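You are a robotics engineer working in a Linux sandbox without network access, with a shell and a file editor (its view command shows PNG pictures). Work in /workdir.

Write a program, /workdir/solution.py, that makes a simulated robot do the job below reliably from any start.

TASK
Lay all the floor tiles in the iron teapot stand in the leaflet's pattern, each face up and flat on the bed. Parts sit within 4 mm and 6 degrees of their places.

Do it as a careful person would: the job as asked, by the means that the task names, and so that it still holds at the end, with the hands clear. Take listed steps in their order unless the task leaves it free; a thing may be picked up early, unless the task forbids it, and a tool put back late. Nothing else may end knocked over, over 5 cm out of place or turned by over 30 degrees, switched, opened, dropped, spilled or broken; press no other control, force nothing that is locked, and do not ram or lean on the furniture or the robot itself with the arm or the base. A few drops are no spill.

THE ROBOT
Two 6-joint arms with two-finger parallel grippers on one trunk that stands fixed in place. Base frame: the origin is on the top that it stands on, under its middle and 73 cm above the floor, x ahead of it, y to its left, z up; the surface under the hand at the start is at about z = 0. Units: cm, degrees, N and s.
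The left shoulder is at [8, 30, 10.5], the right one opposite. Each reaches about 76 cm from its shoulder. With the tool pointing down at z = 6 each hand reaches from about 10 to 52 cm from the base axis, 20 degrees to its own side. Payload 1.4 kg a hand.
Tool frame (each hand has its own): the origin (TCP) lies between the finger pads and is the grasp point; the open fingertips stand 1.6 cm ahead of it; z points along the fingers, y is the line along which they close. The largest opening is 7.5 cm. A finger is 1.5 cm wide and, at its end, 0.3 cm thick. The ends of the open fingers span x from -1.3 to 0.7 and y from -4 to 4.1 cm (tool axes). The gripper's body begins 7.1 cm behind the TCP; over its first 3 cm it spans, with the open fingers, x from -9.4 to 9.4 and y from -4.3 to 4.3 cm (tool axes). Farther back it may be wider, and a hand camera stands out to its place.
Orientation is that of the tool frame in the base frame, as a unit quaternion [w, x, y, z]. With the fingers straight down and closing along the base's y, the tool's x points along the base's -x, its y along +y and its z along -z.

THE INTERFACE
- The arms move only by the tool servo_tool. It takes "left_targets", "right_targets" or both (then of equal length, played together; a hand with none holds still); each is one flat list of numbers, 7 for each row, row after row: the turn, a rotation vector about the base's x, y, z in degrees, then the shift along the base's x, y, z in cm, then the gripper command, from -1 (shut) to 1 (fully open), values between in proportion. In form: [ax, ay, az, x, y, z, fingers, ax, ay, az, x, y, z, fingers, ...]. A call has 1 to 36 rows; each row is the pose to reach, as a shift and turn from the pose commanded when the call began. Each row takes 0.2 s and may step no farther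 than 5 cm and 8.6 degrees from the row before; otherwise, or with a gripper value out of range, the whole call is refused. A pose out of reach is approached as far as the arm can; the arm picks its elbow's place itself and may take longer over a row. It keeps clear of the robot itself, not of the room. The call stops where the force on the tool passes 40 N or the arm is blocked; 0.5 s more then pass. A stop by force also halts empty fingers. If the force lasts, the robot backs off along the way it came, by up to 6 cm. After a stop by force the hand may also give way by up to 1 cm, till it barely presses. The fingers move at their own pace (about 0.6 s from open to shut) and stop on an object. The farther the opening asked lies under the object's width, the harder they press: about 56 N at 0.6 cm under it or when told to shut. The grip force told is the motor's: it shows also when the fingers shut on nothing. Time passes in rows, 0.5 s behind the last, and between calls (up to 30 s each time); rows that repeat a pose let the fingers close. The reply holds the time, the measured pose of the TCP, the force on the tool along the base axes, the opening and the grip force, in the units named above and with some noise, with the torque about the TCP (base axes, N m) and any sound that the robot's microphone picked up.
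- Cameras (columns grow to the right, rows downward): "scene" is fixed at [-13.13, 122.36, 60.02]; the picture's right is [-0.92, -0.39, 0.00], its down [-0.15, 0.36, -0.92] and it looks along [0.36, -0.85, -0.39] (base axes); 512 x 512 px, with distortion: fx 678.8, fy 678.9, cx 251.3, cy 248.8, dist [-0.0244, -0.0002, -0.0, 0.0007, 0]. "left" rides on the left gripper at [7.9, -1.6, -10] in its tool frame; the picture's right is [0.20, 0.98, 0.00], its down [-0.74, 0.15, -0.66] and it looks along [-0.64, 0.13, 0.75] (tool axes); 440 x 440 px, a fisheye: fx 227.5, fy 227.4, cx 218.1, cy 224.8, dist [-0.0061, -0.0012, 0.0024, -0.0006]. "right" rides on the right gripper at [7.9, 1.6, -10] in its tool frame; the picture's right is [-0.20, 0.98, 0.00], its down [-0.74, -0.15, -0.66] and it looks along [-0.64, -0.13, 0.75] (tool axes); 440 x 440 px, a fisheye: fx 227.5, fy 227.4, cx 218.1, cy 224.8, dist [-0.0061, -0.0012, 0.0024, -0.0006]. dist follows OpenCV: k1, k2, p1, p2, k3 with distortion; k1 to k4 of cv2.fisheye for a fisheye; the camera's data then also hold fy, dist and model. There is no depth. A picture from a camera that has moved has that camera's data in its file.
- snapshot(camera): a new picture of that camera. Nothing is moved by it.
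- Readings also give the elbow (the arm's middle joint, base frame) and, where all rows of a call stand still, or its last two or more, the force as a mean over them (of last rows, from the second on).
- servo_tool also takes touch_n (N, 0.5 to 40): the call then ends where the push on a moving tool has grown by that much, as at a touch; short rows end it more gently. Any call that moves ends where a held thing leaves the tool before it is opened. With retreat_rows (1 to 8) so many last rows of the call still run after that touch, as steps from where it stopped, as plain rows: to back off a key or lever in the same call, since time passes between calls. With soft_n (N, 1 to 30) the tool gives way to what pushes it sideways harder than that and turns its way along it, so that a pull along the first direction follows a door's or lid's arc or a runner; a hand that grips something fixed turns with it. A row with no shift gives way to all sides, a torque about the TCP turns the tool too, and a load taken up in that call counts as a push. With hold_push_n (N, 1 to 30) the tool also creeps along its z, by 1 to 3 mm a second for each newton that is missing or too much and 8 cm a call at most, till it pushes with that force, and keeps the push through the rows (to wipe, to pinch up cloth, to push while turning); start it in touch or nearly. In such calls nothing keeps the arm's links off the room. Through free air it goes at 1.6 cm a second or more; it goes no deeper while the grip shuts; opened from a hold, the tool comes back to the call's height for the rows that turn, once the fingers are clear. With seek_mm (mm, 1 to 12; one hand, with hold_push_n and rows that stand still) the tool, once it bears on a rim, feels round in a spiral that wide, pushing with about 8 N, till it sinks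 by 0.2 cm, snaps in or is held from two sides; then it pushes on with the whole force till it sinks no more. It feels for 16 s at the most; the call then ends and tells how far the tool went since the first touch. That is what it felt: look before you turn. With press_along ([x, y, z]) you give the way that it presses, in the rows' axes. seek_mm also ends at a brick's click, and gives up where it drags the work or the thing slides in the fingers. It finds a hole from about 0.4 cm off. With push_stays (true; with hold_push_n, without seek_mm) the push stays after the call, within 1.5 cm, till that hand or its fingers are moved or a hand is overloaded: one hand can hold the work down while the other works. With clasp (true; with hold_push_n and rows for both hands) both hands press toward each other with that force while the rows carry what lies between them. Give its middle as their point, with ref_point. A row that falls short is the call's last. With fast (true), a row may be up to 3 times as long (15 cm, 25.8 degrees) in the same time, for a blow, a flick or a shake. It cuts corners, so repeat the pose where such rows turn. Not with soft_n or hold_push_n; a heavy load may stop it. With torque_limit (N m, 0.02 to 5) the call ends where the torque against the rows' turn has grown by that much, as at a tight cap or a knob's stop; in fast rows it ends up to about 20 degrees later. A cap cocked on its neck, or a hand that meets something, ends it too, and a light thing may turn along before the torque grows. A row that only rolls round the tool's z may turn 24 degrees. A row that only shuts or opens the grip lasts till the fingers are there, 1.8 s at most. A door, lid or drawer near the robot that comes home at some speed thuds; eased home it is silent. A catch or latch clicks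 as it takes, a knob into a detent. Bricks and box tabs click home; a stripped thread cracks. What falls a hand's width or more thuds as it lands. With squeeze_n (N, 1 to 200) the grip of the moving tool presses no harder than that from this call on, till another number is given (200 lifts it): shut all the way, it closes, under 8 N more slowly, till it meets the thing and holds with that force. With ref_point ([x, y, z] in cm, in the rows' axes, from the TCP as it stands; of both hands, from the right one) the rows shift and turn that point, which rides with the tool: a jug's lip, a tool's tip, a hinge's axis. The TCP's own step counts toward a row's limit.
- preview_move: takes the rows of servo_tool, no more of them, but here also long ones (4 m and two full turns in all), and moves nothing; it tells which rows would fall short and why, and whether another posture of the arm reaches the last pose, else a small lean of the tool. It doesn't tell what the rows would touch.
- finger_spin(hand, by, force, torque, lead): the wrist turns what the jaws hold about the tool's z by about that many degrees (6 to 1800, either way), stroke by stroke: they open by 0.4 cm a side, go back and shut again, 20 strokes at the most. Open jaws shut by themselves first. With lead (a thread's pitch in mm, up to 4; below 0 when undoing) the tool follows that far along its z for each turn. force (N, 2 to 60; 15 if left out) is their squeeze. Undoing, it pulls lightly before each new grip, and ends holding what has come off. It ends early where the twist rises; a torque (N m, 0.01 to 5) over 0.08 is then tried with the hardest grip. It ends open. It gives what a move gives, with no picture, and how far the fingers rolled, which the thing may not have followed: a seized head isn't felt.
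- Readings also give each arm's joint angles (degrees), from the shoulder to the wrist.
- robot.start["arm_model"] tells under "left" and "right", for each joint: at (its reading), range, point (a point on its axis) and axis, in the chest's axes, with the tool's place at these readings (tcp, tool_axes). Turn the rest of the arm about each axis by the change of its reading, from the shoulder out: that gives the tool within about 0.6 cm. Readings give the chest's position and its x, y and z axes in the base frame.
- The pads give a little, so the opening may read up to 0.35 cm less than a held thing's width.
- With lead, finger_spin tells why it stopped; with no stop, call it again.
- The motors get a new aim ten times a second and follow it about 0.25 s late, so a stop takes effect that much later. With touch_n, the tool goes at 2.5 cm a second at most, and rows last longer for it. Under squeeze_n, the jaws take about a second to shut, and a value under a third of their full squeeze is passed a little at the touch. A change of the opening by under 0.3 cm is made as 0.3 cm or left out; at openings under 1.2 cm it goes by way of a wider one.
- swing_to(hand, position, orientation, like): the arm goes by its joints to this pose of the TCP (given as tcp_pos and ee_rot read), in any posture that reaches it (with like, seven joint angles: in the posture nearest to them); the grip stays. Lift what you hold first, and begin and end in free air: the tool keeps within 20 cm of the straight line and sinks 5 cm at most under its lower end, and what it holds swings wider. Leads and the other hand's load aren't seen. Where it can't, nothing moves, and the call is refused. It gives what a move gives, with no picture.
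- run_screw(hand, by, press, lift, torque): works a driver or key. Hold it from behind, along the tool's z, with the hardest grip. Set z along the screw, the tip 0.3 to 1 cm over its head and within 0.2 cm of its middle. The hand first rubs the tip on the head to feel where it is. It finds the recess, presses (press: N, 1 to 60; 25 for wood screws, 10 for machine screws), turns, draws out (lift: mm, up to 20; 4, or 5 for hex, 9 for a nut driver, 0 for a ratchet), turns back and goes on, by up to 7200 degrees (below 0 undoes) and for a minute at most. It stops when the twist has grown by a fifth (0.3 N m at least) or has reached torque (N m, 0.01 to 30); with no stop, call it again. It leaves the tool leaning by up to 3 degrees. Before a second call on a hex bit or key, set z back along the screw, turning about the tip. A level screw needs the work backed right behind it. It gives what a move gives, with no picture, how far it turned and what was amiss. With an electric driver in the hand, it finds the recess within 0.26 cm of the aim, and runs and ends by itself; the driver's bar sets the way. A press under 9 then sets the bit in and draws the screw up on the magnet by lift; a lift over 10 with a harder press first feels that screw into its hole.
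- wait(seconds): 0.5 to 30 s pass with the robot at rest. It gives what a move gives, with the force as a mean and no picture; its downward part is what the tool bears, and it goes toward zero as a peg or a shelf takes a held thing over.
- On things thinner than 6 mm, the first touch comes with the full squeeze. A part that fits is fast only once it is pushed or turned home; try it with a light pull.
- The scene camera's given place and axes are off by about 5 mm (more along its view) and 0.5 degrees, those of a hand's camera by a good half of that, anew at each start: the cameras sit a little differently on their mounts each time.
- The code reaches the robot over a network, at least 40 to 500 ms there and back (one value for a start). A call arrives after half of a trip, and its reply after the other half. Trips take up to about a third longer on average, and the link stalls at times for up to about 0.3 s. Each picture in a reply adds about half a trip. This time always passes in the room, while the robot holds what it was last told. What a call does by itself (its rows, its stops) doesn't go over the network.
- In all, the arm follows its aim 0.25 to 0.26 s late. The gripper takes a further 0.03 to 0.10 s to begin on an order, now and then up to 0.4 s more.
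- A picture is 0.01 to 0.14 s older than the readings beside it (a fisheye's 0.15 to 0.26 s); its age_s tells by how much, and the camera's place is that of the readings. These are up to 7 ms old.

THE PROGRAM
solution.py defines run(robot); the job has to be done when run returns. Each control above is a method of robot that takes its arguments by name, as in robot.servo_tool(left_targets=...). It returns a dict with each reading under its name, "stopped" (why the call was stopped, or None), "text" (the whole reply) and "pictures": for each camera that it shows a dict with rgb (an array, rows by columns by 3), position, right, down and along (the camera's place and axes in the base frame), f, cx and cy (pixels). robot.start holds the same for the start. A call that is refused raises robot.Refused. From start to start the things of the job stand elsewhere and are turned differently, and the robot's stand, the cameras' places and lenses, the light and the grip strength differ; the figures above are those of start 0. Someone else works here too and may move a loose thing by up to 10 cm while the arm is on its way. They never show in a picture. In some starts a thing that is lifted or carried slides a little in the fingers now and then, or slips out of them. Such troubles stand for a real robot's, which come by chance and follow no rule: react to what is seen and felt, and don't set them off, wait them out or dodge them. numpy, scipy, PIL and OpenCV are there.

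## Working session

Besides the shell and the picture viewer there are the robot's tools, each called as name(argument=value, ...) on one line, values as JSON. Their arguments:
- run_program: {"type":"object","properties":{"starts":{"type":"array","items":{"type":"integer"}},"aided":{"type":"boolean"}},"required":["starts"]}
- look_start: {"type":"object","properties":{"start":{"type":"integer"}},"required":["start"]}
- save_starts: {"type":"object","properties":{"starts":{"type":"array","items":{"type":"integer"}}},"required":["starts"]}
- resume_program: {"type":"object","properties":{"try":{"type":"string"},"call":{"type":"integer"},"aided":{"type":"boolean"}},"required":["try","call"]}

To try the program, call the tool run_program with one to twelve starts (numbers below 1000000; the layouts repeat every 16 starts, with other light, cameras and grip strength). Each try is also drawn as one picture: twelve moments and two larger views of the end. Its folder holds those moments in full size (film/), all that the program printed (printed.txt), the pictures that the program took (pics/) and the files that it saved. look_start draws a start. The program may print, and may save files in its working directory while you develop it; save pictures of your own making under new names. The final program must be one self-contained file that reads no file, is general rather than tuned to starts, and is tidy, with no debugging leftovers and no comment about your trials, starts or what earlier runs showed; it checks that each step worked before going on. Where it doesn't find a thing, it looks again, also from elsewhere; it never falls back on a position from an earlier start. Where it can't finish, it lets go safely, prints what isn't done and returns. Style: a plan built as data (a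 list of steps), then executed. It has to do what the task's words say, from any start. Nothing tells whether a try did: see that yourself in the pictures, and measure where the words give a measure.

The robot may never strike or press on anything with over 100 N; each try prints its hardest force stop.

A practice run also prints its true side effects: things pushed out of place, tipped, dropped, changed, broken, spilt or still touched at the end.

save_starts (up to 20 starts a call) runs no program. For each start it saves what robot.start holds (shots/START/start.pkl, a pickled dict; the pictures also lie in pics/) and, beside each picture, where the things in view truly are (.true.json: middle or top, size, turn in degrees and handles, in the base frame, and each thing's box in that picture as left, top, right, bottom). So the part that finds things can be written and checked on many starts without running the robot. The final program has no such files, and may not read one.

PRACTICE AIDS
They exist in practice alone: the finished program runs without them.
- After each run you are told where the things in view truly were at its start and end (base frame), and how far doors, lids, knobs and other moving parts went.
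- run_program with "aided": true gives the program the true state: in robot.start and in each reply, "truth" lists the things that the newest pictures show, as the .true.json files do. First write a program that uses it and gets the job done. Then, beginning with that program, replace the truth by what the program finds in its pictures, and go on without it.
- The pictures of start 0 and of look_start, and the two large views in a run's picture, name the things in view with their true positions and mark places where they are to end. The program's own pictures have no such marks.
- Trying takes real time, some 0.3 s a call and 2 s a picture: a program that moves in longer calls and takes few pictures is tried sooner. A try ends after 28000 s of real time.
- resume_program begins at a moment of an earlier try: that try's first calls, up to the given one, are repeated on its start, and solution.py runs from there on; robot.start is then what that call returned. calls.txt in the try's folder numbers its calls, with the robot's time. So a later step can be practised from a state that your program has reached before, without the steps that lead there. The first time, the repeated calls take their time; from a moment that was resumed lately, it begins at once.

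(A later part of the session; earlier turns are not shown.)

```bash
cd /workdir && cat src/50_world.py src/60_motion.py
```

```text
# ------------------------------------------------------------------------------------ the world

def doubts(across, up, tilt, yaw):
    """Standard deviations of a pose, given in cm and degrees."""
    return np.array([across, across, up, tilt * DEG, tilt * DEG, yaw * DEG])


# An arm's errors: camera mount, base, and each joint's offset, sag, backlash and passing wobble.
WOBBLE = np.array([0.07, 0.06, 0.06, 0.1, 0.1, 0.15]) * DEG
ARM_USUAL = np.r_[np.zeros(18), 0, 0.4, 0.1, 1.0, 0.5, 0, 0.1, 0.05, 0.03, 0.06, 0.09, 0.19,
                  np.zeros(6)] * DEG
ARM_DOUBT = np.r_[doubts(0.35, 0.6, 0.4, 0.4), doubts(0.15, 0.4, 0.7, 0.1),
                  np.array([1, 1, 1.2, 2.5, 2.5, 4]) * DEG, np.full(6, 0.5 * DEG), np.full(6, 0.04 * DEG), WOBBLE]
MODEL_DOUBT = doubts(0.01, 0.02, 0.15, 0.05)
LYING = doubts(5.0, 0.005, 0.02, 40)
CLOSE_UP = 28  # a picture from as near as this overrules what was known


@dataclass(eq=False)
class Thing:
    """A tile or the stand. Its pose is kept relative to what bears it: table, stand or arm."""
    kind: Kind
    part: np.ndarray
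    bearer: object = None
    anchor: np.ndarray = None
    trust: int = 0
    seen_in: View = None
    nearest: float = np.inf


class World:
    """What is known of the things and of the arms' errors, kept in one Kalman filter."""

    def __init__(self, robot, arms):
        self.robot, self.arms, self.things = robot, arms, []
        self.lenses = {arm: Lens(robot.start["pictures"][arm.name]) for arm in arms}
        self.parts = {arm: np.arange(36) + 36 * n for n, arm in enumerate(arms)}
        self.state, self.spread = np.tile(ARM_USUAL, 2), np.diag(np.tile(ARM_DOUBT, 2) ** 2)
        self.last_joints = {arm: arm.joints for arm in arms}
        self.leaflet, self.belief = None, 1.0

    @property
    def stand(self):
        stands = [thing for thing in self.things if thing.kind is STAND]
        return max(stands, key=lambda thing: thing.trust, default=None)

    @property
    def tiles(self):
        return [thing for thing in self.things if thing.kind is not STAND]

    def hand(self, arm, q=None, drive=0.0, change=0.0):
        """The true pose of a hand: as it stands, or at the joint angles q."""
        if q is None:
            q, drive = arm.joints, arm.drive()
        _, base, offset, sag, backlash, wobble = (self.state + change)[self.parts[arm]].reshape(6, 6)
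        upper, fore, tool = np.sin(np.cumsum(q[1:4]) - [0, FOREARM_BEND, 0])
        load = [0, upper + 0.8 * fore + 0.2 * tool, fore + 0.3 * tool, tool, np.cos(q[4]), q[5]]
        true = q + offset + sag * load - backlash * drive + wobble
        return shift(arm.base) @ twist(base) @ shift(-arm.base) @ arm.hand(true)

    def mount(self, arm, change=0.0):
        return arm.mount @ twist((self.state + change)[self.parts[arm][:6]])

    def camera(self, view, change=0.0):
        return self.hand(view.arm, view.joints, view.drive, change) @ self.mount(view.arm, change)

    def pose(self, thing, change=0.0):
        local = thing.anchor @ twist((self.state + change)[thing.part])
        if isinstance(thing.bearer, Arm):
            return self.hand(thing.bearer, change=change) @ local
        return self.pose(thing.bearer, change) @ local if thing.bearer else local

    def put(self, thing, frame, doubt, bearer=None):
        """Starts afresh with a thing's pose."""
        self.state[thing.part] = self.spread[thing.part] = self.spread[:, thing.part] = 0
        thing.bearer, thing.anchor = bearer, np.eye(4)
        thing.anchor = inv(self.pose(thing)) @ frame
        self.loosen(thing, doubt)

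    def loosen(self, thing, doubt):
        self.spread[thing.part, thing.part] += doubt ** 2

    def forget(self, thing):
        self.things = [other for other in self.things if other is not thing]

    def new_thing(self, kind):
        taken = {thing.part[0] for thing in self.things}
        first = next(n for n in range(72, len(self.state) + 6, 6) if n not in taken)
        if first == len(self.state):
            self.state, self.spread = np.pad(self.state, (0, 6)), np.pad(self.spread, (0, 6))
        return Thing(kind, first + np.arange(6))

    def rates(self, predict, parts, frame):
        """How a predicted pose, seen from the frame, changes with the filter's numbers."""
        index, rates = np.unique(np.concatenate(parts)), np.zeros((6, len(self.state)))

        def moved(part):
            return untwist(inv(frame) @ predict(np.bincount(index, part, len(self.state))))
        rates[:, index] = slope(moved, len(index))
        return rates

    def measure(self, view, edges, predict, parts, start=None, accept=None, **options):
        """Fits a thing's edges near their predicted place and, if all agrees, learns from it."""
        predicted = predict(0.0)
        rates = self.rates(predict, parts, predicted if start is None else start)
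        spread = near = rates @ self.spread @ rates.T + np.diag(MODEL_DOUBT ** 2)
        if start is not None:
            slips = view.trace(edges, start, ())[3]
            near = inv(inv(spread + np.diag(LYING ** 2)) + slips.T @ slips / (2 * len(slips) + 1))
            near += np.diag(doubts(0.04 * edges.points.max(), 0, 0, 2) ** 2)
        seen = view.fit(edges, predicted if start is None else start, near, **options)
        if not seen or seen.support < min(0.6 + 0.06 * seen.doubt, 0.8) or (accept and not accept(seen)):
            return False
        miss = untwist(inv(seen.pose) @ predicted)
        curvature, pull = self.belief * seen.curvature, self.belief * seen.pull
        gain = inv(np.eye(6) + curvature @ spread)
        step = gain @ (pull - curvature @ miss)
        left = miss + spread @ step
        if step @ spread @ step + left @ curvature @ left - 2 * pull @ left > 30:
            return False
        reach = self.spread @ rates.T
        self.state += reach @ step
        self.spread -= reach @ gain @ curvature @ reach.T
        self.spread = (self.spread + self.spread.T) / 2
        return True

    def blockers(self, view, thing):
        """The solids that may hide part of a thing, posed before the camera."""
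        found, place = [], self.pose(thing)
        for other in self.things:
            frame = self.pose(other)
            if other is not thing and (other.bearer is view.arm or apart(frame, place)
                                       < thing.kind.radius + other.kind.radius + 4):
                solids = STAND_PARTS if other.kind is STAND else [other.kind.solid]
                margin = 0.2 if other.bearer is view.arm else -0.02
                found += [(inv(view.camera) @ frame, solid, margin) for solid in solids]
        return found

    def sight(self, view, thing, start=None, least_support=0.6):
        """Tries to make out a thing in a picture, where it is thought to be or at start."""
        kind, blockers = thing.kind, self.blockers(view, thing)

        def accept(seen):
            top = apply(seen.pose, kind.top)
            shown = view.shows(top, blockers)
            if seen.support < least_support or not shown.any():
                return False
            pixels = view.lens.project(top[shown])
            unclear = norm(seen.pose[:3, 3]) < 17 or np.median(sample(view.rgb, pixels).max(1)) > 248
            if kind is STAND or (thing.trust and unclear):  # in the hand's shade, or overexposed
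                return True
            tone = sample(view.tone, pixels).mean(0)
            misses = {other: norm((tone - other.tone) * [1, 1.3, 3]) for other in (STAND, *TILES)}
            return misses[kind] < min(misses.values()) + 0.12

        parts = [self.parts[view.arm], thing.part, getattr(thing.bearer, "part", thing.part)]
        inset = None if kind is STAND else kind.edges.points - 0.25 * kind.edges.second
        if not self.measure(view, kind.edges,
                            lambda change: inv(self.camera(view, change)) @ self.pose(thing, change),
                            parts, start, accept, blockers=blockers, inset=inset,
                            most_doubt=5 if start is None and not thing.bearer else 40):
            return False
        thing.seen_in, thing.trust, view.camera = view, thing.trust + 1, self.camera(view)
        thing.nearest = min(thing.nearest, norm((self.pose(thing) - view.camera)[:3, 3]))
        return True

    def picture(self, arm):
        return View(arm, self.lenses[arm], self.robot.snapshot(camera=arm.name)["pictures"][arm.name]["rgb"])

    def look(self, arm):
        view = self.picture(arm)
        self.study(view)
        return view

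    def learn(self, views):
        """Goes through the first pictures twice: warily while the arms' errors are unknown."""
        for view in views[1::3]:
            self.find_fingers(view)
        self.belief = 0.05
        for view in views:
            self.study(view)
        if not self.stand:
            raise Trouble("the stand isn't to be seen")
        self.find_leaflet(views)
        self.belief, self.things = 1.0, [self.stand]
        for view in views:
            self.study(view)

    def study(self, view):
        """Updates the known things from a picture, adds new ones and forgets those that are gone."""
        arm, wobble = view.arm, self.parts[view.arm][-6:]
        kept = 0.9 * np.exp(-norm(view.joints - self.last_joints[arm]) / (25 * DEG))
        self.last_joints[arm] = view.joints
        self.state[wobble] *= kept
        self.spread[wobble] *= kept
        self.spread[:, wobble] *= kept
        self.spread[wobble, wobble] += (1 - kept ** 2) * WOBBLE ** 2
        view.place(self.camera(view), self.mount(arm))
        for thing in sorted(self.things, key=lambda thing: (
                thing.bearer is not arm, thing.kind is not STAND, apart(self.pose(thing), view.camera))):
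            if self.top_colours(view, thing).size > 0.15 * len(thing.kind.top):
                self.sight(view, thing)
        self.discover(view)
        for thing in [thing for thing in self.things if thing.seen_in is not view and not thing.bearer]:
            colours = self.top_colours(view, thing)
            if (colours == TABLE).sum() > 0.7 * len(thing.kind.top) and thing.kind is not STAND:
                thing.trust = 0 if apart(self.pose(thing), view.camera) < CLOSE_UP else thing.trust - 1
            elif thing.trust < 3 and len(colours) == len(thing.kind.top):
                thing.trust -= 1
            if thing.trust <= 0:
                self.things.remove(thing)

    def top_colours(self, view, thing):
        """The colours that a picture shows where a thing's top should be in sight."""
        top = apply(inv(view.camera) @ self.pose(thing), thing.kind.top)
        shown = view.shows(top)
        if shown.any():
            shown = view.shows(top, self.blockers(view, thing) if thing.kind is not STAND else ())
        return sample(view.colours, view.lens.project(top))[shown]

    def unexplained(self, view):
        """The part of a picture that shows none of the tiles made out in it."""
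        rest = view.clear.copy()
        for tile in self.tiles:
            if tile.seen_in is view or tile.bearer is view.arm:
                for z in np.linspace(-THICK, 0, 4):
                    border = view.pixels(apply(self.pose(tile), tile.kind.border + z * Z))
                    cv2.fillPoly(rest, [np.rint(border).astype(np.int32)], 0)
        return cv2.erode(rest, np.ones((3, 3)))

    def discover(self, view):
        """Looks for a thing in each patch of colour that no known thing explains."""
        down = np.maximum(-view.lens.rays @ view.camera[2, :3], 0.01)
        areas = ((view.camera[2, 3] - THICK) / view.lens.focal[0]) ** 2 / down ** 3
        near = (view.camera[2, 3] / down < 85) & (down > 0.33)
        for kind in (STAND, *TILES):
            if kind is STAND and self.stand and self.stand.seen_in is view:
                continue
            rest, size = self.unexplained(view), ConvexHull(kind.outline).volume
            patches, count = ndimage.label(ndimage.binary_opening(
                (view.colours == kind.colour) & near & (rest > 0)))
            sizes = ndimage.sum(areas, patches, np.arange(count) + 1)
            for number in np.flatnonzero((sizes > 0.35 * size) & (sizes < 5 * size)) + 1:
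                self.adopt(view, kind, view.match(kind, patches == number, 0.0, rest))

    def adopt(self, view, kind, frame):
        """Takes a find for a known thing that lies near it, or else for a new one."""
        start = inv(view.camera) @ frame
        rings = apply(start, np.array([kind.ring, kind.ring + kind.height * Z]))
        around = sample(view.colours, view.lens.project(rings))[:, view.shows(rings[0])]
        bare = ((around == TABLE) | ((around == DARK) & (kind.colour != DARK))).any(0)
        if bare.sum() < max(0.4 * len(kind.ring), 0.6 * len(bare)) or not self.on_open_table(frame, view):
            return
        for thing in sorted(self.things, key=lambda thing: apart(self.pose(thing), frame)):
            yaw = flatten(inv(frame) @ self.pose(thing))[2]
            if (thing.kind is kind and thing.seen_in is not view and apart(self.pose(thing), frame) < 6
                    and self.sight(view, thing, start @ level(0, 0, yaw - wrap(yaw, kind.period)))):
                return
        thing = self.new_thing(kind)
        self.put(thing, frame, LYING)
        rivals = [other for other in self.things if not other.bearer
                  and gap(self.outline(other), self.outline(thing)) < -0.6]
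        distance = norm(start[:3, 3])
        if any(other.seen_in is view or distance > max(other.nearest, CLOSE_UP) for other in rivals
               if kind is not STAND or other.kind is STAND):
            return
        if self.sight(view, thing, start, 0.8):
            self.things = [other for other in self.things if other not in rivals] + [thing]

    def on_open_table(self, frame, view):
        """Whether a place is off the robot's feet, the stand's handles and the leaflet."""
        point = frame[None, :3, 3] + THICK * Z
        if any(apart(frame, shift(foot)) < 6 for foot in [0 * X, *(arm.base for arm in self.arms)]):
            return False
        if self.stand and self.stand.trust > 1:
            local = apply(inv(self.pose(self.stand)), point)[:, :2]
            if abs(local[0, 0]) > 12 and outside(faces(HANDLES), local)[0] < 0:
                return False
        return self.leaflet is None or not hides(faces(apply(self.leaflet, LEAFLET)),
                                                 view.camera[:3, 3], point, 0.5)[0]

    def find_leaflet(self, views):
        """Finds the leaflet, behind the stand, by its white paper and its nine pictures."""
        spots = np.array(list(product(np.arange(-23, 24, 2.0), np.arange(-0.09, 0.88, 0.06))))
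        paper = ((abs(spots[:, 0]) < 21) & (spots[:, 1] > 0)
                 & (abs(spots[:, None] - LEAFLET_PICTURES) > [5.5, 0.085]).any(2).all(1))
        points = np.c_[spots[:, 0], 15.3 * spots[:, 1], 26.5 * spots[:, 1], np.ones(len(spots))]
        best = self.pose(self.stand)
        best = best @ level(0, 0, np.pi * (best[:2, 1] @ best[:2, 3] < 0)) @ shift(22 * Y)
        for view in views:
            view.camera = self.camera(view)
        views = sorted(views, key=lambda view: -view.shows(points @ (inv(view.camera) @ best)[:3].T).sum())
        for steps in np.array([[2.4, 2.2, 6 * DEG], [0.3, 0.4, 1 * DEG]]):
            frames = np.array([best @ level(*steps * n)
                               for n in product(range(-9, 10), range(-6, 7), range(-5, 6))])
            cloud, scores = points @ frames[:, :3].transpose(0, 2, 1), 0
            for view in views[:5]:
                white = blur(view.clear * (2.0 * (view.colours == LIGHT) - 1), steps[0] + 1)
                scores += sample(white, view.pixels(cloud)) @ (paper - paper.mean()) / len(paper)
            best = frames[scores.argmax()]
        self.leaflet_score = scores.max()
        self.leaflet = best if scores.max() > 0.2 else None

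    def outline(self, thing):
        return apply(self.pose(thing), raised(thing.kind.outline, 0))[:, :2]

    def find_fingers(self, view):
        """Learns where the camera sits on the hand from the outline of the open fingers."""
        view.clear = view.lens.clear
        self.measure(view, FINGER_EDGES, lambda change: inv(self.mount(view.arm, change)),
                     [self.parts[view.arm][:6]])


# ------------------------------------------------------------------------------------ moving

TRAVEL_HEIGHT = 5.2
# The arm as chains of balls: link, first and last centre in the link's frame, radius.
BALLS = [(0, (0, 0, 0), (0, 0, 26.4), 4.0), (1, (-5.8, 0, 1.4), (0, 0, 25.2), 3.8),
         (3, (0, 0, 0), (-5.2, 0, 0), 3.8), (4, (4.5, 0, 15), (4.5, 0, 11), 3.5),
         (4, (-1, 3, 9.6), (8.2, 3, 9.6), 1.4), (4, (-1, -3, 9.6), (8.2, -3, 9.6), 1.4),
         (4, (-7.8, -1.6, 11.2), (-7.8, 1.6, 11.2), 1.8)]


def chain(first, last, radius):
    """Rows of centre and radius of balls that overlap along a line."""
    centres = np.linspace(first, last, int(norm(np.subtract(last, first)) / radius) + 2)
    return np.c_[centres, np.full(len(centres), radius)]


TRUNK = np.vstack([chain((-1.2, 0, 10.5), (-15.9, 0, 54.5), 2.5), chain((0, 0, 4), (0, 0, 8), 4.0),
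                   [0, 0, 1, 5.4], chain((6, 30, 1), (6, 30, 6), 4.2), chain((6, -30, 1), (6, -30, 6), 4.2)])


def above(hand):
    return shift((TRAVEL_HEIGHT - hand[2, 3]) * Z) @ hand


class Mover:
    """Moves the hands to true poses, clear of everything that is known."""

    def __init__(self, world):
        self.world = world

    def joints_for(self, arm, target):
        """The joint angles that truly bring a hand to the pose, or None."""
        q = arm.solve(target)
        for _ in range(3):
            if not np.isnan(q).any():
                q = arm.solve(target @ inv(self.world.hand(arm, q)) @ arm.hand(q))
        return q if np.all((JOINT_LOW <= q) & (q <= JOINT_HIGH)) else None

    def balls(self, arm, q):
        links = [*arm.links(q)[:4], self.world.hand(arm, q)]
        return np.vstack([chain(*apply(links[link], np.array(ends)), radius)
                          for link, *ends, radius in BALLS])

    def gauge(self, arm, ignore=()):
        """A function of joint angles and opening that tells how much room the arm has to spare."""
        world = self.world
        other = next(other for other in world.arms if other is not arm)
        round_ones = np.vstack([TRUNK, self.balls(other, other.parked)])
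        solids = [(np.array([[0, 0, 1, 0]]), 0.1)]
        load = [apply(inv(world.hand(arm)) @ world.pose(tile), tile.kind.corners)
                for tile in world.tiles if tile.bearer is arm and tile not in ignore]
        for thing in world.things:
            if thing not in ignore and thing.bearer is not arm:
                shapes = [thing.kind.solid] + [faces(raised(HANDLES, 0, RIM))] * (thing.kind is STAND)
                solids += [(planes @ inv(world.pose(thing)), 0.15) for planes in shapes]
        if world.leaflet is not None:
            solids += [(planes @ inv(world.leaflet), 1.2)
                       for planes in (faces(LEAFLET), np.array([[0, -1, 0, LEAFLET[:, 1].max()]]))]

        def room(q, opening):
            if q is None:
                return -np.inf
            cuts = np.hstack([finger_cuts(opening, side) for side in (1, -1)])
            tips = np.vstack([*cuts, *(cuts[1:] + cuts[:-1]) / 2, *load])
            balls = np.vstack([self.balls(arm, q)[4:], np.c_[apply(world.hand(arm, q), tips), 0 * tips[:, 0]]])
            centres, radii = balls[:, :3], balls[:, 3]
            spare = (norm(centres[:, None] - round_ones[:, :3], axis=2) - round_ones[:, 3]).min(1) - 0.5
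            return (np.min([spare, *(outside(planes, centres) - margin for planes, margin in solids)],
                           axis=0) - radii).min()
        return room

    def sweep(self, arm, start, end):
        """Joint angles along the way between two postures, the fingertips changing height evenly."""
        way = np.linspace(start, end, int(abs(end - start).sum() / (2.5 * DEG)) + 2)
        hands = np.array([arm.hand(q) for q in way])
        hands[:, 2, 3] = np.linspace(hands[0, 2, 3], hands[-1, 2, 3], len(way))
        even = np.array([arm.solve(hand) for hand in hands])
        return np.clip(np.where(np.isnan(even), way, even), JOINT_LOW - 2 * DEG, JOINT_HIGH + 2 * DEG)

    def follow(self, arm, hands):
        """Plays as few of these closely spaced poses as the limit on a row allows."""
        rows = [arm.aim]
        for hand, ahead in zip(hands, hands[1:]):
            step = untwist(inv(rows[-1]) @ ahead)
            if norm(step[:3]) > 3.5 or norm(step[3:]) > 8 * DEG:
                rows.append(hand)
        arm.play(rows[1:] + [hands[-1]] * 3)

    def swing(self, arm, end):
        """Goes to a posture by the simplest way that has room."""
        start, room = arm.commanded(), self.gauge(arm)
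        enough = min(0.5, room(start, arm.grip) - 0.3, room(end, arm.grip) - 0.3)
        best = (-np.inf, None)
        for stops in [[], *([arm.posture(q[0], out, up, roll=q[5]) for q in (start, end)]
                            for out, up in [(34, 6), (26, 6), (20, 7), (17, 9), (26, 16)])]:
            stops = [start, *stops, end]
            way = np.vstack([self.sweep(arm, a, b) for a, b in zip(stops, stops[1:])])
            best = max(best, (min(room(q, arm.grip) for q in way), way), key=lambda pair: pair[0])
            if best[0] >= enough:
                break
        if best[0] < min(enough, -0.3):
            raise Trouble(f"the {arm.name} arm has no free way")
        self.follow(arm, [arm.hand(q) for q in best[1]])

    def reach(self, arm, target):
        q = self.joints_for(arm, target)
        if q is None:
            raise Trouble(f"a pose is out of the {arm.name} arm's reach")
        return q

    def travel(self, arm, target):
        """Brings a hand to a pose in free air, with the other arm out of the way."""
        for other in self.world.arms:
            if other is not arm:
                self.park(other)
        self.swing(arm, self.reach(arm, target))

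    def park(self, arm):
        if abs(arm.joints - arm.parked).max() > 3 * DEG:
            self.lift_off(arm)
            self.swing(arm, arm.parked)

    def glide(self, arm, end, pace=1.0):
        """Moves the commanded pose straight to its end, by the pace in each row."""
        step = untwist(inv(arm.aim) @ end)
        count = int(max(norm(step[:3]) / pace, norm(step[3:]) / (5 * DEG))) + 1
        arm.play([arm.aim @ twist(step * min(n / count, 1)) for n in range(1, count + 3)])

    def trail(self, arm, way):
        """Follows joint angles closely, by leading each moving joint by what it will trail."""
        lead = 0.8 * STICTION * np.clip((way[-1] - arm.joints) / (0.3 * DEG), -1, 1)
        arm.play([arm.hand(q + lead) for q in [*way, way[-1]]])

    def descent(self, arm, q, height):
        """The turn of shoulder and wrist alone that lowers a hand straight down to the posture q.

        The other joints then stay where their friction holds them.
        """
        both = np.eye(6)[[1, 3]]
        rates = slope(lambda two: arm.hand(q + two @ both)[:3, 3], 2)
        return np.linalg.lstsq(rates, -height * Z, rcond=None)[0] @ both

    def by_shoulder(self, arm, down):
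        """The turn of the shoulder that lowers a hand by so much."""
        return np.eye(6)[1] * down / (apart(arm.aim, shift(arm.base)) - SHOULDER_OUT)

    def sink(self, arm, descent):
        """Makes a descent from rest and presses lightly at its end."""
        start = arm.commanded() + 0.75 * STICTION * np.sign(descent)
        way = [start + descent * part for part in np.linspace(0, 1, 7)]
        arm.play([arm.hand(q) for q in way + [way[-1] + self.by_shoulder(arm, 0.3)] * 3])

    def ease(self, arm):
        """Takes the shoulder's push away."""
        q = arm.commanded()
        q[1] = arm.joints[1] - 0.3 * STICTION[1]
        arm.play([arm.hand(q)])

    def lift_off(self, arm):
        """Lifts a hand, at first by the shoulder alone, to the height at which it travels."""
        if self.world.hand(arm)[2, 3] < TRAVEL_HEIGHT - 1.2:
            start = arm.joints - STICTION * np.eye(6)[1]
            self.glide(arm, arm.hand(start))
            self.glide(arm, arm.hand(start - self.by_shoulder(arm, 1.2)), 0.4)
            q = self.joints_for(arm, above(self.world.hand(arm)))
            self.glide(arm, arm.hand(start - self.by_shoulder(arm, 4) if q is None else q))

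    def settle(self, arm, q, within=0.04):
        """Brings the joints to rest as near to q as their friction allows."""
        self.glide(arm, arm.hand(q))
        for _ in range(4):
            arm.rock(q)
            if norm((arm.hand(arm.joints) - arm.hand(q))[:3, 3] * [1, 1, 0.5]) < within:
                return
```

```bash
cd /workdir && cat src/70_choices.py src/80_skills.py src/90_plan.py
```

```text
# ------------------------------------------------------------------------------------ choosing

BITE = 0.32  # how far the visible fingertips reach down a tile's side
TIP = 0.25  # the pads end this far beyond the visible fingertips
UPRIGHT, SLANTED = (0, 12, -12), (0, 12, -12, 25, -25, 35, -35, 43)  # the hand's tilt, in degrees


@dataclass(frozen=True)
class Grip:
    """A way to pinch a tile: across its width, or from a triangle's tip to its long side."""
    arm: Arm
    degrees: int
    tilt: int

    def pose(self):
        """The hand in the tile's frame."""
        depth = BITE if self.tilt in UPRIGHT else 1.3 * BITE
        return level(0, 0, self.degrees * DEG, THICK - depth) @ turn(-self.tilt * DEG * Y)

    def same_as(self, other, kind):
        turned = wrap((self.degrees - other.degrees) * DEG, kind.period)
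        return (self.arm, self.tilt) == (other.arm, other.tilt) and abs(turned) < DEG


@dataclass
class Carry:
    """A tile is taken with one grip and set down so that the hand has the other at the goal."""
    tile: Thing
    take: Grip
    leave: Grip
    goal: np.ndarray
    cost: float


@dataclass
class Push:
    """The shut fingers move from a pose along a stroke, and a tile before them."""
    tile: Thing
    arm: Arm
    start: np.ndarray
    stroke: np.ndarray


def width_of(kind):
    return np.ptp(kind.outline[:, 1])


class Chooser:
    """Works out which hand can do what."""

    def __init__(self, world, mover):
        self.world, self.mover = world, mover
        self.table = np.zeros((1, 2))

    def note_table(self):
        """Wherever a thing has lain there is table, and in between too."""
        self.table = np.vstack([self.table, *(self.world.outline(thing)
                                              for thing in self.world.things if thing.trust > 2)])

    def is_free(self, outline, tile, margin):
        """Whether an outline lies on the table, with a margin to all but the tile."""
        world = self.world
        others = [world.outline(thing) for thing in world.things if thing is not tile]
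        others += [apply(world.pose(world.stand), raised(HANDLES, 0))[:, :2], rectangle(11, 11)]
        others += [rectangle(20, 8) + arm.base[:2] for arm in world.arms]
        if world.leaflet is not None:
            others.append(apply(world.leaflet, LEAFLET[[0, 3, 5, 2]])[:, :2])
        return (outside(faces(self.table), outline).max() < 2
                and all(gap(outline, other) > margin for other in others))

    def reach_of(self, frame):
        return min(apart(frame, shift(arm.base)) for arm in self.world.arms)

    def slack(self, grip, kind, frame, room):
        """How much wider than the tile the fingers can open there; zero if they don't fit."""
        q = self.mover.joints_for(grip.arm, frame @ grip.pose())
        return next((more for more in (1.6, 1.1, 0.7) if room(q, width_of(kind) + more + 0.3) > 0), 0)

    def grips(self, kind, frame, ignore, tilts=UPRIGHT):
        """The possible grips on a tile that lies at the frame, each with its cost."""
        found = {}
        for arm in self.world.arms:
            room = self.mover.gauge(arm, ignore)
            for degrees, tilt in product(range(0, 360, 90 if kind.period < 2 else 180), tilts):
                grip = Grip(arm, degrees, tilt)
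                low, high = (self.mover.joints_for(arm, hand)
                             for hand in (frame @ grip.pose(), above(frame @ grip.pose())))
                slack = low is not None and self.slack(grip, kind, frame, room)
                if slack and room(high, OPEN) > 0:
                    strain = max(0, 50 - low[2] / DEG) / 10 + max(0, abs(low[5]) / DEG - 100) / 10
                    found[grip] = abs(tilt) / 8 + strain - slack + apart(frame, shift(arm.base)) / 30
        return found

    def grips_on(self, tile, tilts=UPRIGHT):
        return self.grips(tile.kind, self.world.pose(tile), [tile], tilts)

    def grips_in(self, slot):
        stand = self.world.stand
        laid = [tile for tile in self.world.tiles if tile.bearer]
        return self.grips(slot.kind, self.world.pose(stand) @ slot.pose, [stand, *laid])

    @staticmethod
    def carries(tile, takes, leaves, goal):
        return [Carry(tile, take, leave, goal, takes[take] + leaves[leave])
                for take, leave in product(takes, leaves) if take.same_as(leave, tile.kind)]

    def into(self, slot, tiles):
        """The easiest way to carry one of the tiles straight into the slot, or None."""
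        leaves = self.grips_in(slot)
        return cheapest([carry for tile in tiles
                         for carry in self.carries(tile, self.grips_on(tile), leaves, slot.pose)])

    def aside(self, tile, takes, wanted=None):
        """A way to a free spot from which the tile can be taken upright, by a wanted grip if given."""
        if not takes:
            return None
        kind, here = tile.kind, self.world.pose(tile)
        pairs = {(take.arm, grip.arm) for take in takes for grip in wanted or takes}
        low, high = self.table.min(0), self.table.max(0)

        def bother(spot):
            stretch = min(max(abs(norm(spot - arm.base[:2]) - 29) for arm in pair) for pair in pairs)
            return max(stretch, 6) + 0.15 * norm(spot - here[:2, 3])
        spots = sorted(np.mgrid[low[0]:high[0]:2.5, low[1]:high[1]:2.5].reshape(2, -1).T, key=bother)
        for spot in spots[:300]:
            if not self.is_free(spot + rectangle(2, 2), tile, 2):
                continue
            found = []
            for yaw in np.arange(0, kind.period - DEG, 30 * DEG):
                goal = level(*spot, flatten(here)[2] + yaw)
                if self.is_free(apply(goal, raised(kind.outline, 0))[:, :2], tile, 2):
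                    leaves = self.grips(kind, goal, [tile], {0} | {take.tilt for take in takes})
                    upright = {grip: cost for grip, cost in leaves.items() if grip.tilt in UPRIGHT}
                    onward = cheapest(self.carries(tile, upright, wanted or upright, None))
                    found += [replace(carry, cost=carry.cost + onward.cost)
                              for carry in self.carries(tile, takes, leaves, goal) if onward]
            if found:
                return cheapest(found)
        return None

    def push(self, tile):
        """A push that frees a tile for the fingers or brings it nearer, or None."""
        outline, here, options = self.world.outline(tile), self.world.pose(tile), []
        for angle, length in product(np.arange(16) * np.pi / 8, (2.5, 5.0)):
            stroke = length * level(0, 0, angle)[:3, 0]
            if all(self.is_free(outline + part * stroke[:2], tile, margin)
                   for part, margin in [(0.3, -0.1), (0.6, -0.1), (1, 0.5)]):
                there = shift(stroke) @ here
                freed = bool(self.grips(tile.kind, there, [tile], SLANTED))
                options.append((self.reach_of(there) - 3 * freed, stroke))
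        for _, stroke in sorted(options, key=lambda option: option[0]):
            behind = outline.mean(0) - np.arange(0, 13, 0.1)[:, None] * unit(stroke[:2])
            tip = behind[np.argmax(outside(faces(outline), behind) > 1.0)]
            for tilt, roll, arm in product((0, 20, 35, 45, 52, 58, 62, 66), (0, 85, -85), self.world.arms):
                start = (level(*tip, bearing(tip - arm.base[:2]), 0.9) @ turn(-tilt * DEG * Y)
                         @ turn(roll * DEG * Z))
                way = [self.mover.joints_for(arm, hand) for hand in
                       (start, shift(3 * Z) @ start, shift(stroke / 2) @ start, shift(stroke) @ start)]
                if all(q is not None for q in way):
                    room = self.mover.gauge(arm, [tile])
                    if all(room(q, 0) > 0 for q in way):
                        return Push(tile, arm, start, stroke)
        return None

    def place_for(self, slot):
        """Where in the stand to let a tile in: clear of its neighbours, leaving room for the rest."""
        world = self.world
        to_stand = inv(world.pose(world.stand))
        outline = apply(slot.pose, raised(slot.kind.outline, 0))[:, :2]
        others = [apply(to_stand @ world.pose(tile), raised(tile.kind.outline, 0))[:, :2]
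                  for tile in world.tiles if tile.bearer is world.stand]
        others = [other for other in others + RIM_PARTS if gap(outline, other) < 0.6]
        outward = 0.03 * np.sign([slot.x, slot.y])

        def cost(offset):
            tight = [max(0.0, 0.1 - gap(outline + offset, other)) for other in others]
            return 10 * norm(tight) ** 2 + norm(offset - outward) ** 2
        best = minimize(cost, outward, method="Powell", options={"xtol": 0.01}).x
        return shift([*best.clip(-0.2, 0.2), 0]) @ slot.pose

    def viewpoints(self, point, rolls=(0, 70, -70)):
        """Arms and postures from which a camera sees the point, the nearest first."""
        arms = sorted(self.world.arms, key=lambda arm: abs(norm(point - arm.base) - 30))
        rooms = {arm: self.mover.gauge(arm) for arm in arms}
        for (distance, tilt), arm, roll in product([(7, 0), (8, 20), (12, 35), (22, 45), (35, 55)], arms, rolls):
            hand = (level(*point[:2], bearing(point - arm.base), point[2]) @ turn(-tilt * DEG * Y)
                    @ turn(roll * DEG * Z) @ shift([3, 0, distance]))
            q = self.mover.joints_for(arm, hand)
            if rooms[arm](q, OPEN) > 0.5:
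                yield arm, hand


def cheapest(carries):
    return min(carries, key=lambda carry: carry.cost, default=None)


# ------------------------------------------------------------------------------------ the work

SQUEEZE = 15  # N
# Postures close to an arm's foot, to look from before anything is known:
# the first joint's angle, the fingertips' height, the hand's tilt and its roll.
FIRST_LOOKS = [(-90, 14, 0, 0), (-35, 14, 0, 0), (20, 14, 0, 0), (75, 14, 0, 0), (60, 22, 35, 0),
               (20, 22, 35, 0), (-15, 22, 35, 0), (-50, 22, 35, 0), (-45, 12, 0, -100), (50, 12, 0, 100)]


class Worker:
    """The steps of the job. Each one checks its result and raises Trouble if that is wrong."""

    def __init__(self, robot):
        self.world = World(robot, [Arm(robot, "left", 1), Arm(robot, "right", -1)])
        self.mover = Mover(self.world)
        self.choose = Chooser(self.world, self.mover)

    def survey(self):
        """Looks all round from both arms, and learns their errors and where things are."""
        world, views = self.world, []

        def go(arm, q):
            self.mover.follow(arm, [arm.hand(on) for on in self.mover.sweep(arm, arm.commanded(), q)])
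        for arm in world.arms:
            go(arm, arm.posture(arm.joints[0], 17, 14))
        for arm in world.arms:
            for heading, up, tilt, roll in FIRST_LOOKS:
                go(arm, arm.posture(heading * DEG, 17, up, tilt * DEG, roll * DEG))
                views.append(world.picture(arm))
            go(arm, arm.parked)
        world.learn(views)
        self.choose.note_table()

    def look_at(self, point, **options):
        for arm, hand in self.choose.viewpoints(point, **options):
            arm.grip = OPEN
            self.mover.travel(arm, hand)
            return self.world.look(arm)
        return None

    def loose(self, kind=None):
        return [tile for tile in self.world.tiles if not tile.bearer and kind in (None, tile.kind)]

    def confirm(self, tile):
        """Looks at a tile from close by, and forgets it if it isn't there."""
        view = self.look_at(self.world.pose(tile)[:3, 3] + THICK * Z)
        if tile.seen_in is not view:
            self.world.forget(tile)

    def missing(self):
        have = Counter(tile.kind for tile in self.world.tiles)
        return Counter(slot.kind for slot in PATTERN) - have

    def count_tiles(self):
        """Makes sure of doubtful tiles, and looks round the stand for those not yet found."""
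        stand = self.world.pose(self.world.stand)
        places = [apply(stand @ level(0, 0, n * np.pi / 4), out * X) for out in (22, 40) for n in range(8)]
        for place in places:
            for tile in self.loose():
                if tile.trust < 3 and tile in self.world.things:
                    self.confirm(tile)
            if not self.missing():
                return self.choose.note_table()
            self.look_at(place)
        raise Trouble("not found: " + ", ".join(kind.name for kind in self.missing()))

    def gather(self):
        """Brings the tiles that lie beyond an upright grip's reach nearer, the nearest first."""
        world, choose = self.world, self.choose
        for _ in range(40):
            far = sorted((tile for tile in self.loose()
                          if choose.reach_of(world.pose(tile)) > 42 and not choose.grips_on(tile)),
                         key=lambda tile: choose.reach_of(world.pose(tile)))
            if not far:
                return
            if far[0].nearest > CLOSE_UP + 8:
                self.confirm(far[0])
                far[0].nearest = CLOSE_UP
            else:
                self.make_handy(far, PATTERN)
        raise Trouble("some tiles are still out of reach")

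    def make_handy(self, tiles, slots):
        """Moves one of the tiles to where it is better placed for one of the slots."""
        for tile in tiles:
            takes = self.choose.grips_on(tile, SLANTED)
            wanted = {grip: cost for slot in slots if slot.kind is tile.kind
                      for grip, cost in self.choose.grips_in(slot).items()}
            carry = self.choose.aside(tile, takes, wanted) or self.choose.aside(tile, takes)
            if carry:
                self.take(tile, carry.take)
                return self.set_aside(carry)
        for tile in tiles:
            push = self.choose.push(tile)
            if push:
                return self.push(push)
        raise Trouble(f"no hand can get at the {tiles[0].kind.name}")

    def arrive(self, arm, hand, tile):
        """Travels to a pose over a tile and makes sure that it still lies there."""
        self.mover.travel(arm, hand)
        if self.world.look(arm) is not tile.seen_in:
            self.world.forget(tile)
            raise Trouble(f"a {tile.kind.name} doesn't lie as it was last seen")

    def push(self, push):
        world, mover, arm, tile = self.world, self.mover, push.arm, push.tile
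        planned, arm.grip = world.pose(tile), 0.0
        self.arrive(arm, shift(3 * Z) @ push.start, tile)
        before = world.pose(tile)
        start = shift((before - planned)[:3, 3]) @ push.start
        mover.settle(arm, mover.reach(arm, shift(1.6 * Z) @ start), 0.15)
        press = 0.2 + 1.4 * np.sin(tilt_of(start)) ** 4
        mover.trail(arm, [mover.reach(arm, shift(z * Z) @ start) for z in np.linspace(1.2, -press, 6)])
        mover.trail(arm, [mover.reach(arm, shift(part * push.stroke - press * Z) @ start)
                          for part in np.linspace(0.02, 1, 20) ** 1.5])
        mover.lift_off(arm)
        world.forget(tile)
        self.look_at(before[:3, 3] + push.stroke + THICK * Z)
        if self.missing():
            raise Trouble(f"a pushed {tile.kind.name} isn't to be seen")

    def take(self, tile, grip):
        """Pinches a tile by its upper edge, measures how it sits in the fingers and lifts it."""
        world, mover, arm, width = self.world, self.mover, grip.arm, width_of(tile.kind)
        arm.grip = OPEN
        self.arrive(arm, above(world.pose(tile) @ grip.pose()), tile)
        slack = self.choose.slack(grip, tile.kind, world.pose(tile), mover.gauge(arm, [tile]))
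        if not slack:
            raise Trouble(f"no room for the fingers at a {tile.kind.name}")
        arm.set_fingers(width + slack)
        mover.settle(arm, mover.reach(arm, world.pose(tile) @ grip.pose()), 0.07)
        arm.set_fingers(0, squeeze_n=SQUEEZE)
        world.loosen(tile, doubts(0.12, 0, 0, 1.5))
        if abs(arm.opening - width) > 0.3 or world.look(arm) is not tile.seen_in:
            arm.set_fingers(width + slack)
            raise Trouble(f"the fingers missed a {tile.kind.name}")
        world.put(tile, world.pose(tile), doubts(0.02, 0.02, 0.3, 0.3), arm)
        mover.lift_off(arm)

    def check_hold(self, tile):
        """Looks at the tile in the fingers and at what is under it."""
        world, arm = self.world, tile.bearer
        view = world.look(arm)
        for slip in (0.15, 0.4):
            if tile.seen_in is not view and arm.opening > 1:
                world.loosen(tile, slip * np.array([1, 0.1, 1, 0.1, 0.5, 0.1]))
                world.sight(view, tile)
        if tile.seen_in is not view:
            raise Trouble(f"a {tile.kind.name} has slipped in the fingers")

    def hand_for(self, tile, goal):
        """The pose of the hand that puts the held tile at the goal."""
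        return goal @ inv(self.world.pose(tile)) @ self.world.hand(tile.bearer)

    def lower(self, tile, goal, height, within):
        """Settles the held tile over its goal and lowers it straight till something bears it."""
        mover, arm = self.mover, tile.bearer
        for _ in range(3):
            low = mover.reach(arm, self.hand_for(tile, goal()))
            descent = mover.descent(arm, low, height)
            mover.settle(arm, low - descent, within)
            self.check_hold(tile)
            wanted = mover.reach(arm, self.hand_for(tile, goal()))
            miss = untwist(inv(arm.hand(wanted - descent)) @ arm.hand(arm.joints))
            if norm(miss[:2]) < 1.3 * within and abs(miss[5]) * tile.kind.radius < 1.5 * within:
                break
        mover.sink(arm, descent)

    def let_go(self, tile, floor, bearer):
        world, arm = self.world, tile.bearer
        lying = level(*flatten(world.pose(tile)), floor)
        self.mover.ease(arm)
        world.put(tile, lying, doubts(0.15, 0.01, 0.05, 2), bearer)
        arm.set_fingers(arm.opening + 0.7)
        self.mover.lift_off(arm)
        arm.set_fingers(OPEN)
        return world.look(arm)

    def set_aside(self, carry):
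        tile, arm = carry.tile, carry.take.arm
        goal = carry.goal @ carry.leave.pose() @ inv(carry.take.pose())
        self.mover.travel(arm, above(carry.goal @ carry.leave.pose()))
        self.check_hold(tile)
        self.lower(tile, lambda: goal, 1.0, 0.2)
        if self.let_go(tile, 0.0, None) is not tile.seen_in:
            self.world.forget(tile)
            raise Trouble(f"a {tile.kind.name} doesn't lie where it was set down")

    def laid_in(self, slot):
        """The tile that lies in a slot, or None."""
        for tile in self.world.tiles:
            if tile.kind is slot.kind and tile.bearer is self.world.stand:
                error = inv(self.world.pose(tile.bearer) @ slot.pose) @ self.world.pose(tile)
                if norm(error[:2, 3]) < 0.35 and abs(wrap(flatten(error)[2], slot.kind.period)) < 5.5 * DEG:
                    return tile
        return None

    def lay(self, slot):
        world, kind = self.world, slot.kind
        for _ in range(8):
            if not self.loose(kind):
                raise Trouble(f"no loose {kind.name} is known")
            carry = self.choose.into(slot, self.loose(kind))
            if carry:
                break
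            self.make_handy(self.loose(kind), [slot])
        else:
            raise Trouble(f"no grip brings a {kind.name} into its place")
        tile, arm, stand = carry.tile, carry.take.arm, world.stand
        self.take(tile, carry.take)
        self.mover.travel(arm, above(world.pose(stand) @ slot.pose @ carry.leave.pose()))
        self.check_hold(tile)
        turned = carry.leave.pose() @ inv(carry.take.pose())
        edge = RIM if kind in (LONG, SHORT) else BED + THICK
        tips = apply(self.hand_for(tile, np.eye(4)), finger_cuts(0, 1)[0])[:, 2].min() - TIP
        rest = max(BED, edge - tips)

        def goal():
            return world.pose(stand) @ shift((rest - BED) * Z) @ self.choose.place_for(slot) @ turned
        self.lower(tile, goal, BED + THICK + 0.6 - rest, 0.04)
        self.check_hold(tile)
        if apply(world.pose(tile), raised(kind.outline, 0))[:, 2].max() > edge - 0.15:
            raise Trouble(f"the {slot} didn't go in")
        world.loosen(stand, doubts(0.03, 0, 0, 0.1))
        for other in world.tiles:
            if other.bearer is stand:
                world.loosen(other, doubts(0.06, 0, 0, 3 / other.kind.radius))
        if self.let_go(tile, BED, stand) is not tile.seen_in or self.laid_in(slot) is not tile:
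            print(f"the {slot} doesn't lie right")

    def recover(self):
        """Lifts the hands, sets down what they hold and finds the tiles again."""
        world = self.world
        for arm in world.arms:
            self.mover.lift_off(arm)
            for tile in [tile for tile in world.tiles if tile.bearer is arm]:
                if arm.opening < 1:
                    world.forget(tile)
                    arm.set_fingers(OPEN)
                    world.look(arm)
                else:
                    hand = self.hand_for(tile, np.eye(4))
                    grip = Grip(arm, round(flatten(hand)[2] / (90 * DEG)) % 4 * 90,
                                round(np.arcsin(hand[2, 0]) / DEG))
                    self.set_aside(self.choose.aside(tile, {grip: 0}))
        self.count_tiles()

    def clear_hands(self):
        for arm in self.world.arms:
            self.mover.park(arm)


# ------------------------------------------------------------------------------------ the plan

@dataclass
class Step:
    what: str
    action: object
    arguments: tuple = ()
    tries: int = 6


PLAN = [
    Step("find the stand and the leaflet", Worker.survey, tries=2),
    Step("find all the tiles", Worker.count_tiles, tries=1),
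    Step("fetch the far tiles", Worker.gather),
    *(Step(f"lay the {slot}", Worker.lay, (slot,)) for slot in PATTERN),
    Step("take the hands away", Worker.clear_hands),
]


def carry_out(worker, step):
    for attempt in range(step.tries):
        try:
            if attempt:
                worker.recover()
            step.action(worker, *step.arguments)
            return True
        except Trouble as trouble:
            print(f"{step.what}: {trouble}")
    return False


def run(robot):
    worker = Worker(robot)
    for step in PLAN:
        if not carry_out(worker, step):
            print("Not done:", step.what)
            break
```

```bash
cd /workdir && cat build.sh dev_log.py dev_run.py ed.py t5.py t1.py crops.py; ls runs
```

```text
#!/bin/bash
# ./build.sh [dev files...]: sol.py = program only; solution.py = program + dev files
cd /workdir; cat src/*.py > sol.py; cat sol.py "$@" > solution.py; python -m py_compile solution.py
import pickle, time, copy
class Logged:
    def __init__(s,r): s.r=r; s.start=r.start; s.Refused=r.Refused; s.log=[('start',{},r.start,None)]; s.n=0; s.t0=time.time()
    def __getattr__(s,name):
        def f(**kw):
            s.n+=1
            try: rep=getattr(s.r,name)(**kw)
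            except s.Refused as e: s.log.append((name,kw,{'text':'REFUSED '+str(e)},None)); raise
            s.log.append((name,kw,rep,None)); s.last=rep; return rep
        return f
    def save(s): pickle.dump(s.log,open('log.pkl','wb')); pickle.dump(LOOKS,open('looks.pkl','wb'))
LOOKS={}
_look=World.look
def _logged_look(w,arm):
    ref=lambda b: b.name if isinstance(b,Arm) else w.things.index(b) if b in w.things else None
    LOOKS[w.robot.n+1]=dict(state=w.state.copy(),spread=w.spread.copy(),leaflet=w.leaflet,arm=arm.name,last=[w.last_joints[a] for a in w.arms],
        arms=[(a.joints,a.aim,a.opening,a.grip) for a in w.arms],things=[(t.kind.name,t.part,ref(t.bearer),t.anchor,t.trust,t.nearest) for t in w.things])
    return _look(w,arm)
World.look=_logged_look
np.set_printoptions(precision=2,suppress=True,linewidth=200)
def six(T): return untwist(T)/[1,1,1,DEG,DEG,DEG]
TRACE=[]
_print=print
def note(*a): TRACE.append(f'{ROBOT.n:4d} '+' '.join(str(x) for x in a))
def print(*a): note('!!',*a); _print(ROBOT.n,*a)
def _desc(w,t): return f'{t.kind.name} {flatten(w.pose(t))/[1,1,DEG]}'
def _err(w,t):
    S=inv(w.pose(w.stand))@w.pose(t); s=min([s for s in PATTERN if s.kind is t.kind],key=lambda s:apart(s.pose,S))
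    return np.r_[(S-s.pose)[:3,3],tilt_of(S)/DEG,wrap(flatten(inv(s.pose)@S)[2],t.kind.period)/DEG]
def _hook(cls,name,before=None,after=None):
    f=getattr(cls,name)
    def g(s,*a,**k):
        if before: note(name,before(s,*a))
        r=f(s,*a,**k)
        if after: note('  '+name,after(s,r,*a))
        return r
    setattr(cls,name,g)
_hook(Worker,'take',lambda s,t,g:f'{_desc(s.world,t)} {g.arm.name} {g.degrees} {g.tilt}',lambda s,r,t,g:f'{six(g.pose()@inv(s.hand_for(t,np.eye(4))))} open {g.arm.opening}')
_hook(Worker,'push',lambda s,p:f'{_desc(s.world,p.tile)} {p.arm.name} tilt {tilt_of(p.start)/DEG:.0f} {p.stroke}')
_hook(Worker,'set_aside',lambda s,c:flatten(c.goal)/[1,1,DEG])
_hook(Worker,'confirm',lambda s,t:_desc(s.world,t))
_hook(Worker,'check_hold',None,lambda s,r,t:f'{_err(s.world,t)} slip {s.world.state[t.part]/[1,1,1,DEG,DEG,DEG]}')
_hook(Worker,'let_go',None,lambda s,r,t,f,b:f'{t.seen_in is r} {_err(s.world,t) if b else ""}')
_hook(World,'learn',None,lambda s,r,v:f'{len(s.things)} leaflet {s.leaflet_score:.2f} '+'; '.join(_desc(s,t)+str(t.trust) for t in s.things))
_run=run
def run(robot):
    global ROBOT
    ROBOT=Logged(robot)
    try: _run(ROBOT)
    finally:
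        _print('real',round(time.time()-ROBOT.t0),'cpu',round(time.process_time())); open('trace.txt','w').write('\n'.join(TRACE)+'\n'); ROBOT.save()
def sub(f,*pairs):
    import glob
    f=glob.glob(f'/workdir/src/{f}*')[0] if isinstance(f,int) else f; s=open(f).read()
    for a,b in zip(pairs[::2],pairs[1::2]):
        assert s.count(a)==1,(f,s.count(a),a[:80]); s=s.replace(a,b)
    open(f,'w').write(s)
def cut(f,a,b,new):
    "replace from a up to (not including) b"
    import glob
    f=glob.glob(f'/workdir/src/{f}*')[0] if isinstance(f,int) else f; s=open(f).read(); assert s.count(a)==1,(f,s.count(a),a); i=s.index(a); j=s.index(b,i+1) if b else len(s)
    open(f,'w').write(s[:i]+new+s[j:])
# offline planning check on true layouts
from t1 import *
import sol
def setup(s):
    r=Fake(load(s)[0]); k=Worker(r); w=k.world; nf=0; T=truth(s); seen=[]
    for a in w.arms: a.joints=a.parked; a.aim=a.hand(a.parked)
    for th in T:
        n=th['name']; F=level(*th['centre'][:2],th['yaw']*DEG)
        if any(apart(F,G)<1.5 for G in seen): continue
        seen.append(F)
        if 'leaflet' in n: w.leaflet=F@shift(-9.65*Y); continue
        kind=STAND if 'stand' in n else LONG if 'long' in n else SHORT if 'short' in n else SMALL if 'small' in n else LARGE if 'large' in n else (RED_FLOWER if nf<2 else BLUE_FLOWER)
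        nf+='flower' in n; t=w.new_thing(kind); w.put(t,F,LYING*.01); t.trust=5; t.nearest=10; w.things.append(t)
    if w.leaflet is None:
        S=w.pose(w.stand); w.leaflet=S@shift(19.5*Y)
    k.choose.note_table(); return k
if __name__=='__main__':
  for s in map(int,sys.argv[1:]):
    k=setup(s); w=k.world; out=[]; t0=time.time()
    k.take=lambda t,g: out.append(f'{t.kind.name[:3]}{k.choose.reach_of(w.pose(t)):.0f}{g.arm.name[0]}{g.tilt}')
    def aside(c): w.put(c.tile,c.goal,LYING*.01); out[-1]+='>'
    k.set_aside=aside
    def push(p): out.append(f'P:{p.tile.kind.name[:3]}{k.choose.reach_of(w.pose(p.tile)):.0f}t{tilt_of(p.start)/DEG:.0f}'); w.put(p.tile,shift(p.stroke)@w.pose(p.tile),LYING*.01)
    k.push=push
    try:
        k.gather(); out.append('|')
        for slot in PATTERN:
            for _ in range(6):
                c=k.choose.into(slot,k.loose(slot.kind))
                if c: break
                k.make_handy(k.loose(slot.kind),[slot])
            else: raise Trouble(str(slot))
            out.append(c.take.arm.name[0]+(str(c.take.tilt) if c.take.tilt else '')); w.put(c.tile,w.pose(w.stand)@k.choose.place_for(slot),LYING*.01,w.stand)
    except Trouble as e: out.append('TROUBLE '+str(e))
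    print(s,f'{time.time()-t0:.0f}s',*out[:60],flush=True)
import os; os.environ['OMP_NUM_THREADS']='1'; os.environ['OPENBLAS_NUM_THREADS']='1'
from sol import *
from lib0 import *
import sys,time
np.set_printoptions(precision=2,suppress=True,linewidth=200)
class Fake:
    def __init__(s,start): s.start=start
def overlay(w,v,sc=2):
    im=cv2.resize(v.rgb.astype(np.uint8),None,fx=sc,fy=sc,interpolation=cv2.INTER_CUBIC)
    for t in w.things:
        P=apply(inv(v.camera)@w.pose(t),t.kind.border)
        for p in v.lens.project(P)[P[:,2]>0]: cv2.circle(im,tuple(int(x) for x in ((p+.5)*sc-.5)*16),14,(0,255,0) if t.seen_in is v else (255,0,255),-1,cv2.LINE_AA,4)
    for p in v.lens.project(apply(inv(w.mount(v.arm)),FINGER_EDGES.points)) if v.opening>7.3 else []: cv2.circle(im,tuple(int(x) for x in ((p+.5)*sc-.5)*16),10,(255,255,0),-1,cv2.LINE_AA,4)
    return im[:int(320*sc)]
def colours(v,sc=2):
    pal=np.array([[160,160,160],[0,160,0],[255,120,0],[255,255,255],[0,0,0],[0,0,255],[255,0,255]],np.uint8)
    return cv2.resize(pal[v.colours]//(2-v.clear[...,None]),None,fx=sc,fy=sc,interpolation=cv2.INTER_NEAREST)[:int(320*sc)]
def replay(run):
    L=logs(run); r=Fake(L[0][2]); arms=[Arm(r,'left',1),Arm(r,'right',-1)]; w=World(r,arms); V=[]
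    for name,kw,rep,_ in L[1:]:
        if name=='servo_tool':
            for a in arms:
                k=a.name+'_targets'
                if k in kw:
                    row=np.array(kw[k][-7:]); t=a.aim@inv(TCP_TO_HAND); a.read(rep)
                    a.aim=pose(turn(row[:3]*DEG)[:3,:3]@t[:3,:3],t[:3,3]+row[3:6])@TCP_TO_HAND
        elif name=='snapshot' and kw['camera']!='scene':
            a=[a for a in arms if a.name==kw['camera']][0]; V.append(View(a,w.lenses[a],rep['pictures'][a.name]['rgb']))
    return w,V
def truth(s):
    T={}
    for k in (s%16,s%16+16,s%16+32,s%16+48):
        try: d,t=load(k)
        except Exception: continue
        for th in t: T[(th['name'],tuple(np.round(th['centre'])))]=th
    return list(T.values())
def report(w,s):
    T=truth(s)
    for t in w.things:
        f=flatten(w.pose(t)); th=min(T,key=lambda th:norm(f[:2]-th['centre'][:2]))
        print(f'{t.kind.name:15s}',t.trust,f[:2],'err',f[:2]-th['centre'][:2],round(wrap(f[2]-th['yaw']*DEG,t.kind.period)/DEG,1),th['name'][:12])
if __name__=='__main__':
    s=int(sys.argv[1]); w,V=replay(f'008_start{s}'); ims=[]
    for v in V[1::5]: w.find_fingers(v); print(v.arm.name,w.state[w.parts[v.arm][:6]]/[1,1,1,DEG,DEG,DEG])
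    w.belief=.05
    for v in V: w.study(v)
    w.belief=1
    t0=time.time(); w.find_leaflet(V); print('leaflet',time.time()-t0,w.leaflet_score,flatten(w.leaflet@shift(9.65*Y))/[1,1,DEG]); w.things=[w.stand]
    for v in V:
        t0=time.time(); w.study(v); print(round(time.time()-t0,1),len(w.things),sum(t.seen_in is v for t in w.things),end=' | '); ims.append(overlay(w,v,1))
    print(); report(w,s)
    for a in w.arms: print((w.state[w.parts[a]].reshape(6,6)/np.array([[1,1,1,DEG,DEG,DEG]]*2+[[DEG]*6]*4)))
    sheet(ims,'v/a.png',6,.62)
from lib0 import *; import sys
def crops(run,lo,hi,cols=8,box=(90,300,110,330),sc=.85):
    L=logs(run); ims=[]
    for i,l in enumerate(L):
        if lo<=i<=hi:
            for t in l[2]['text'].split('\n'):
                if any(k in t for k in ('reach','leant','stopped','sound','REFUSED','heard')): print(i,t[:250])
            if l[0]=='snapshot':
                im=l[2]['pictures'][l[1]['camera']]['rgb'][box[0]:box[1],box[2]:box[3]].copy(); cv2.putText(im,str(i),(2,12),0,.4,(255,0,0)); ims.append(im)
    sheet(ims,'v/a.png',cols,sc)
if __name__=='__main__': crops(sys.argv[1],*map(eval,sys.argv[2:]))
003_start0
004_start0
004_start15
005_start15
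006_start15
008_start10
008_start12
008_start13
008_start2
008_start7
009_start0
010_start2
```

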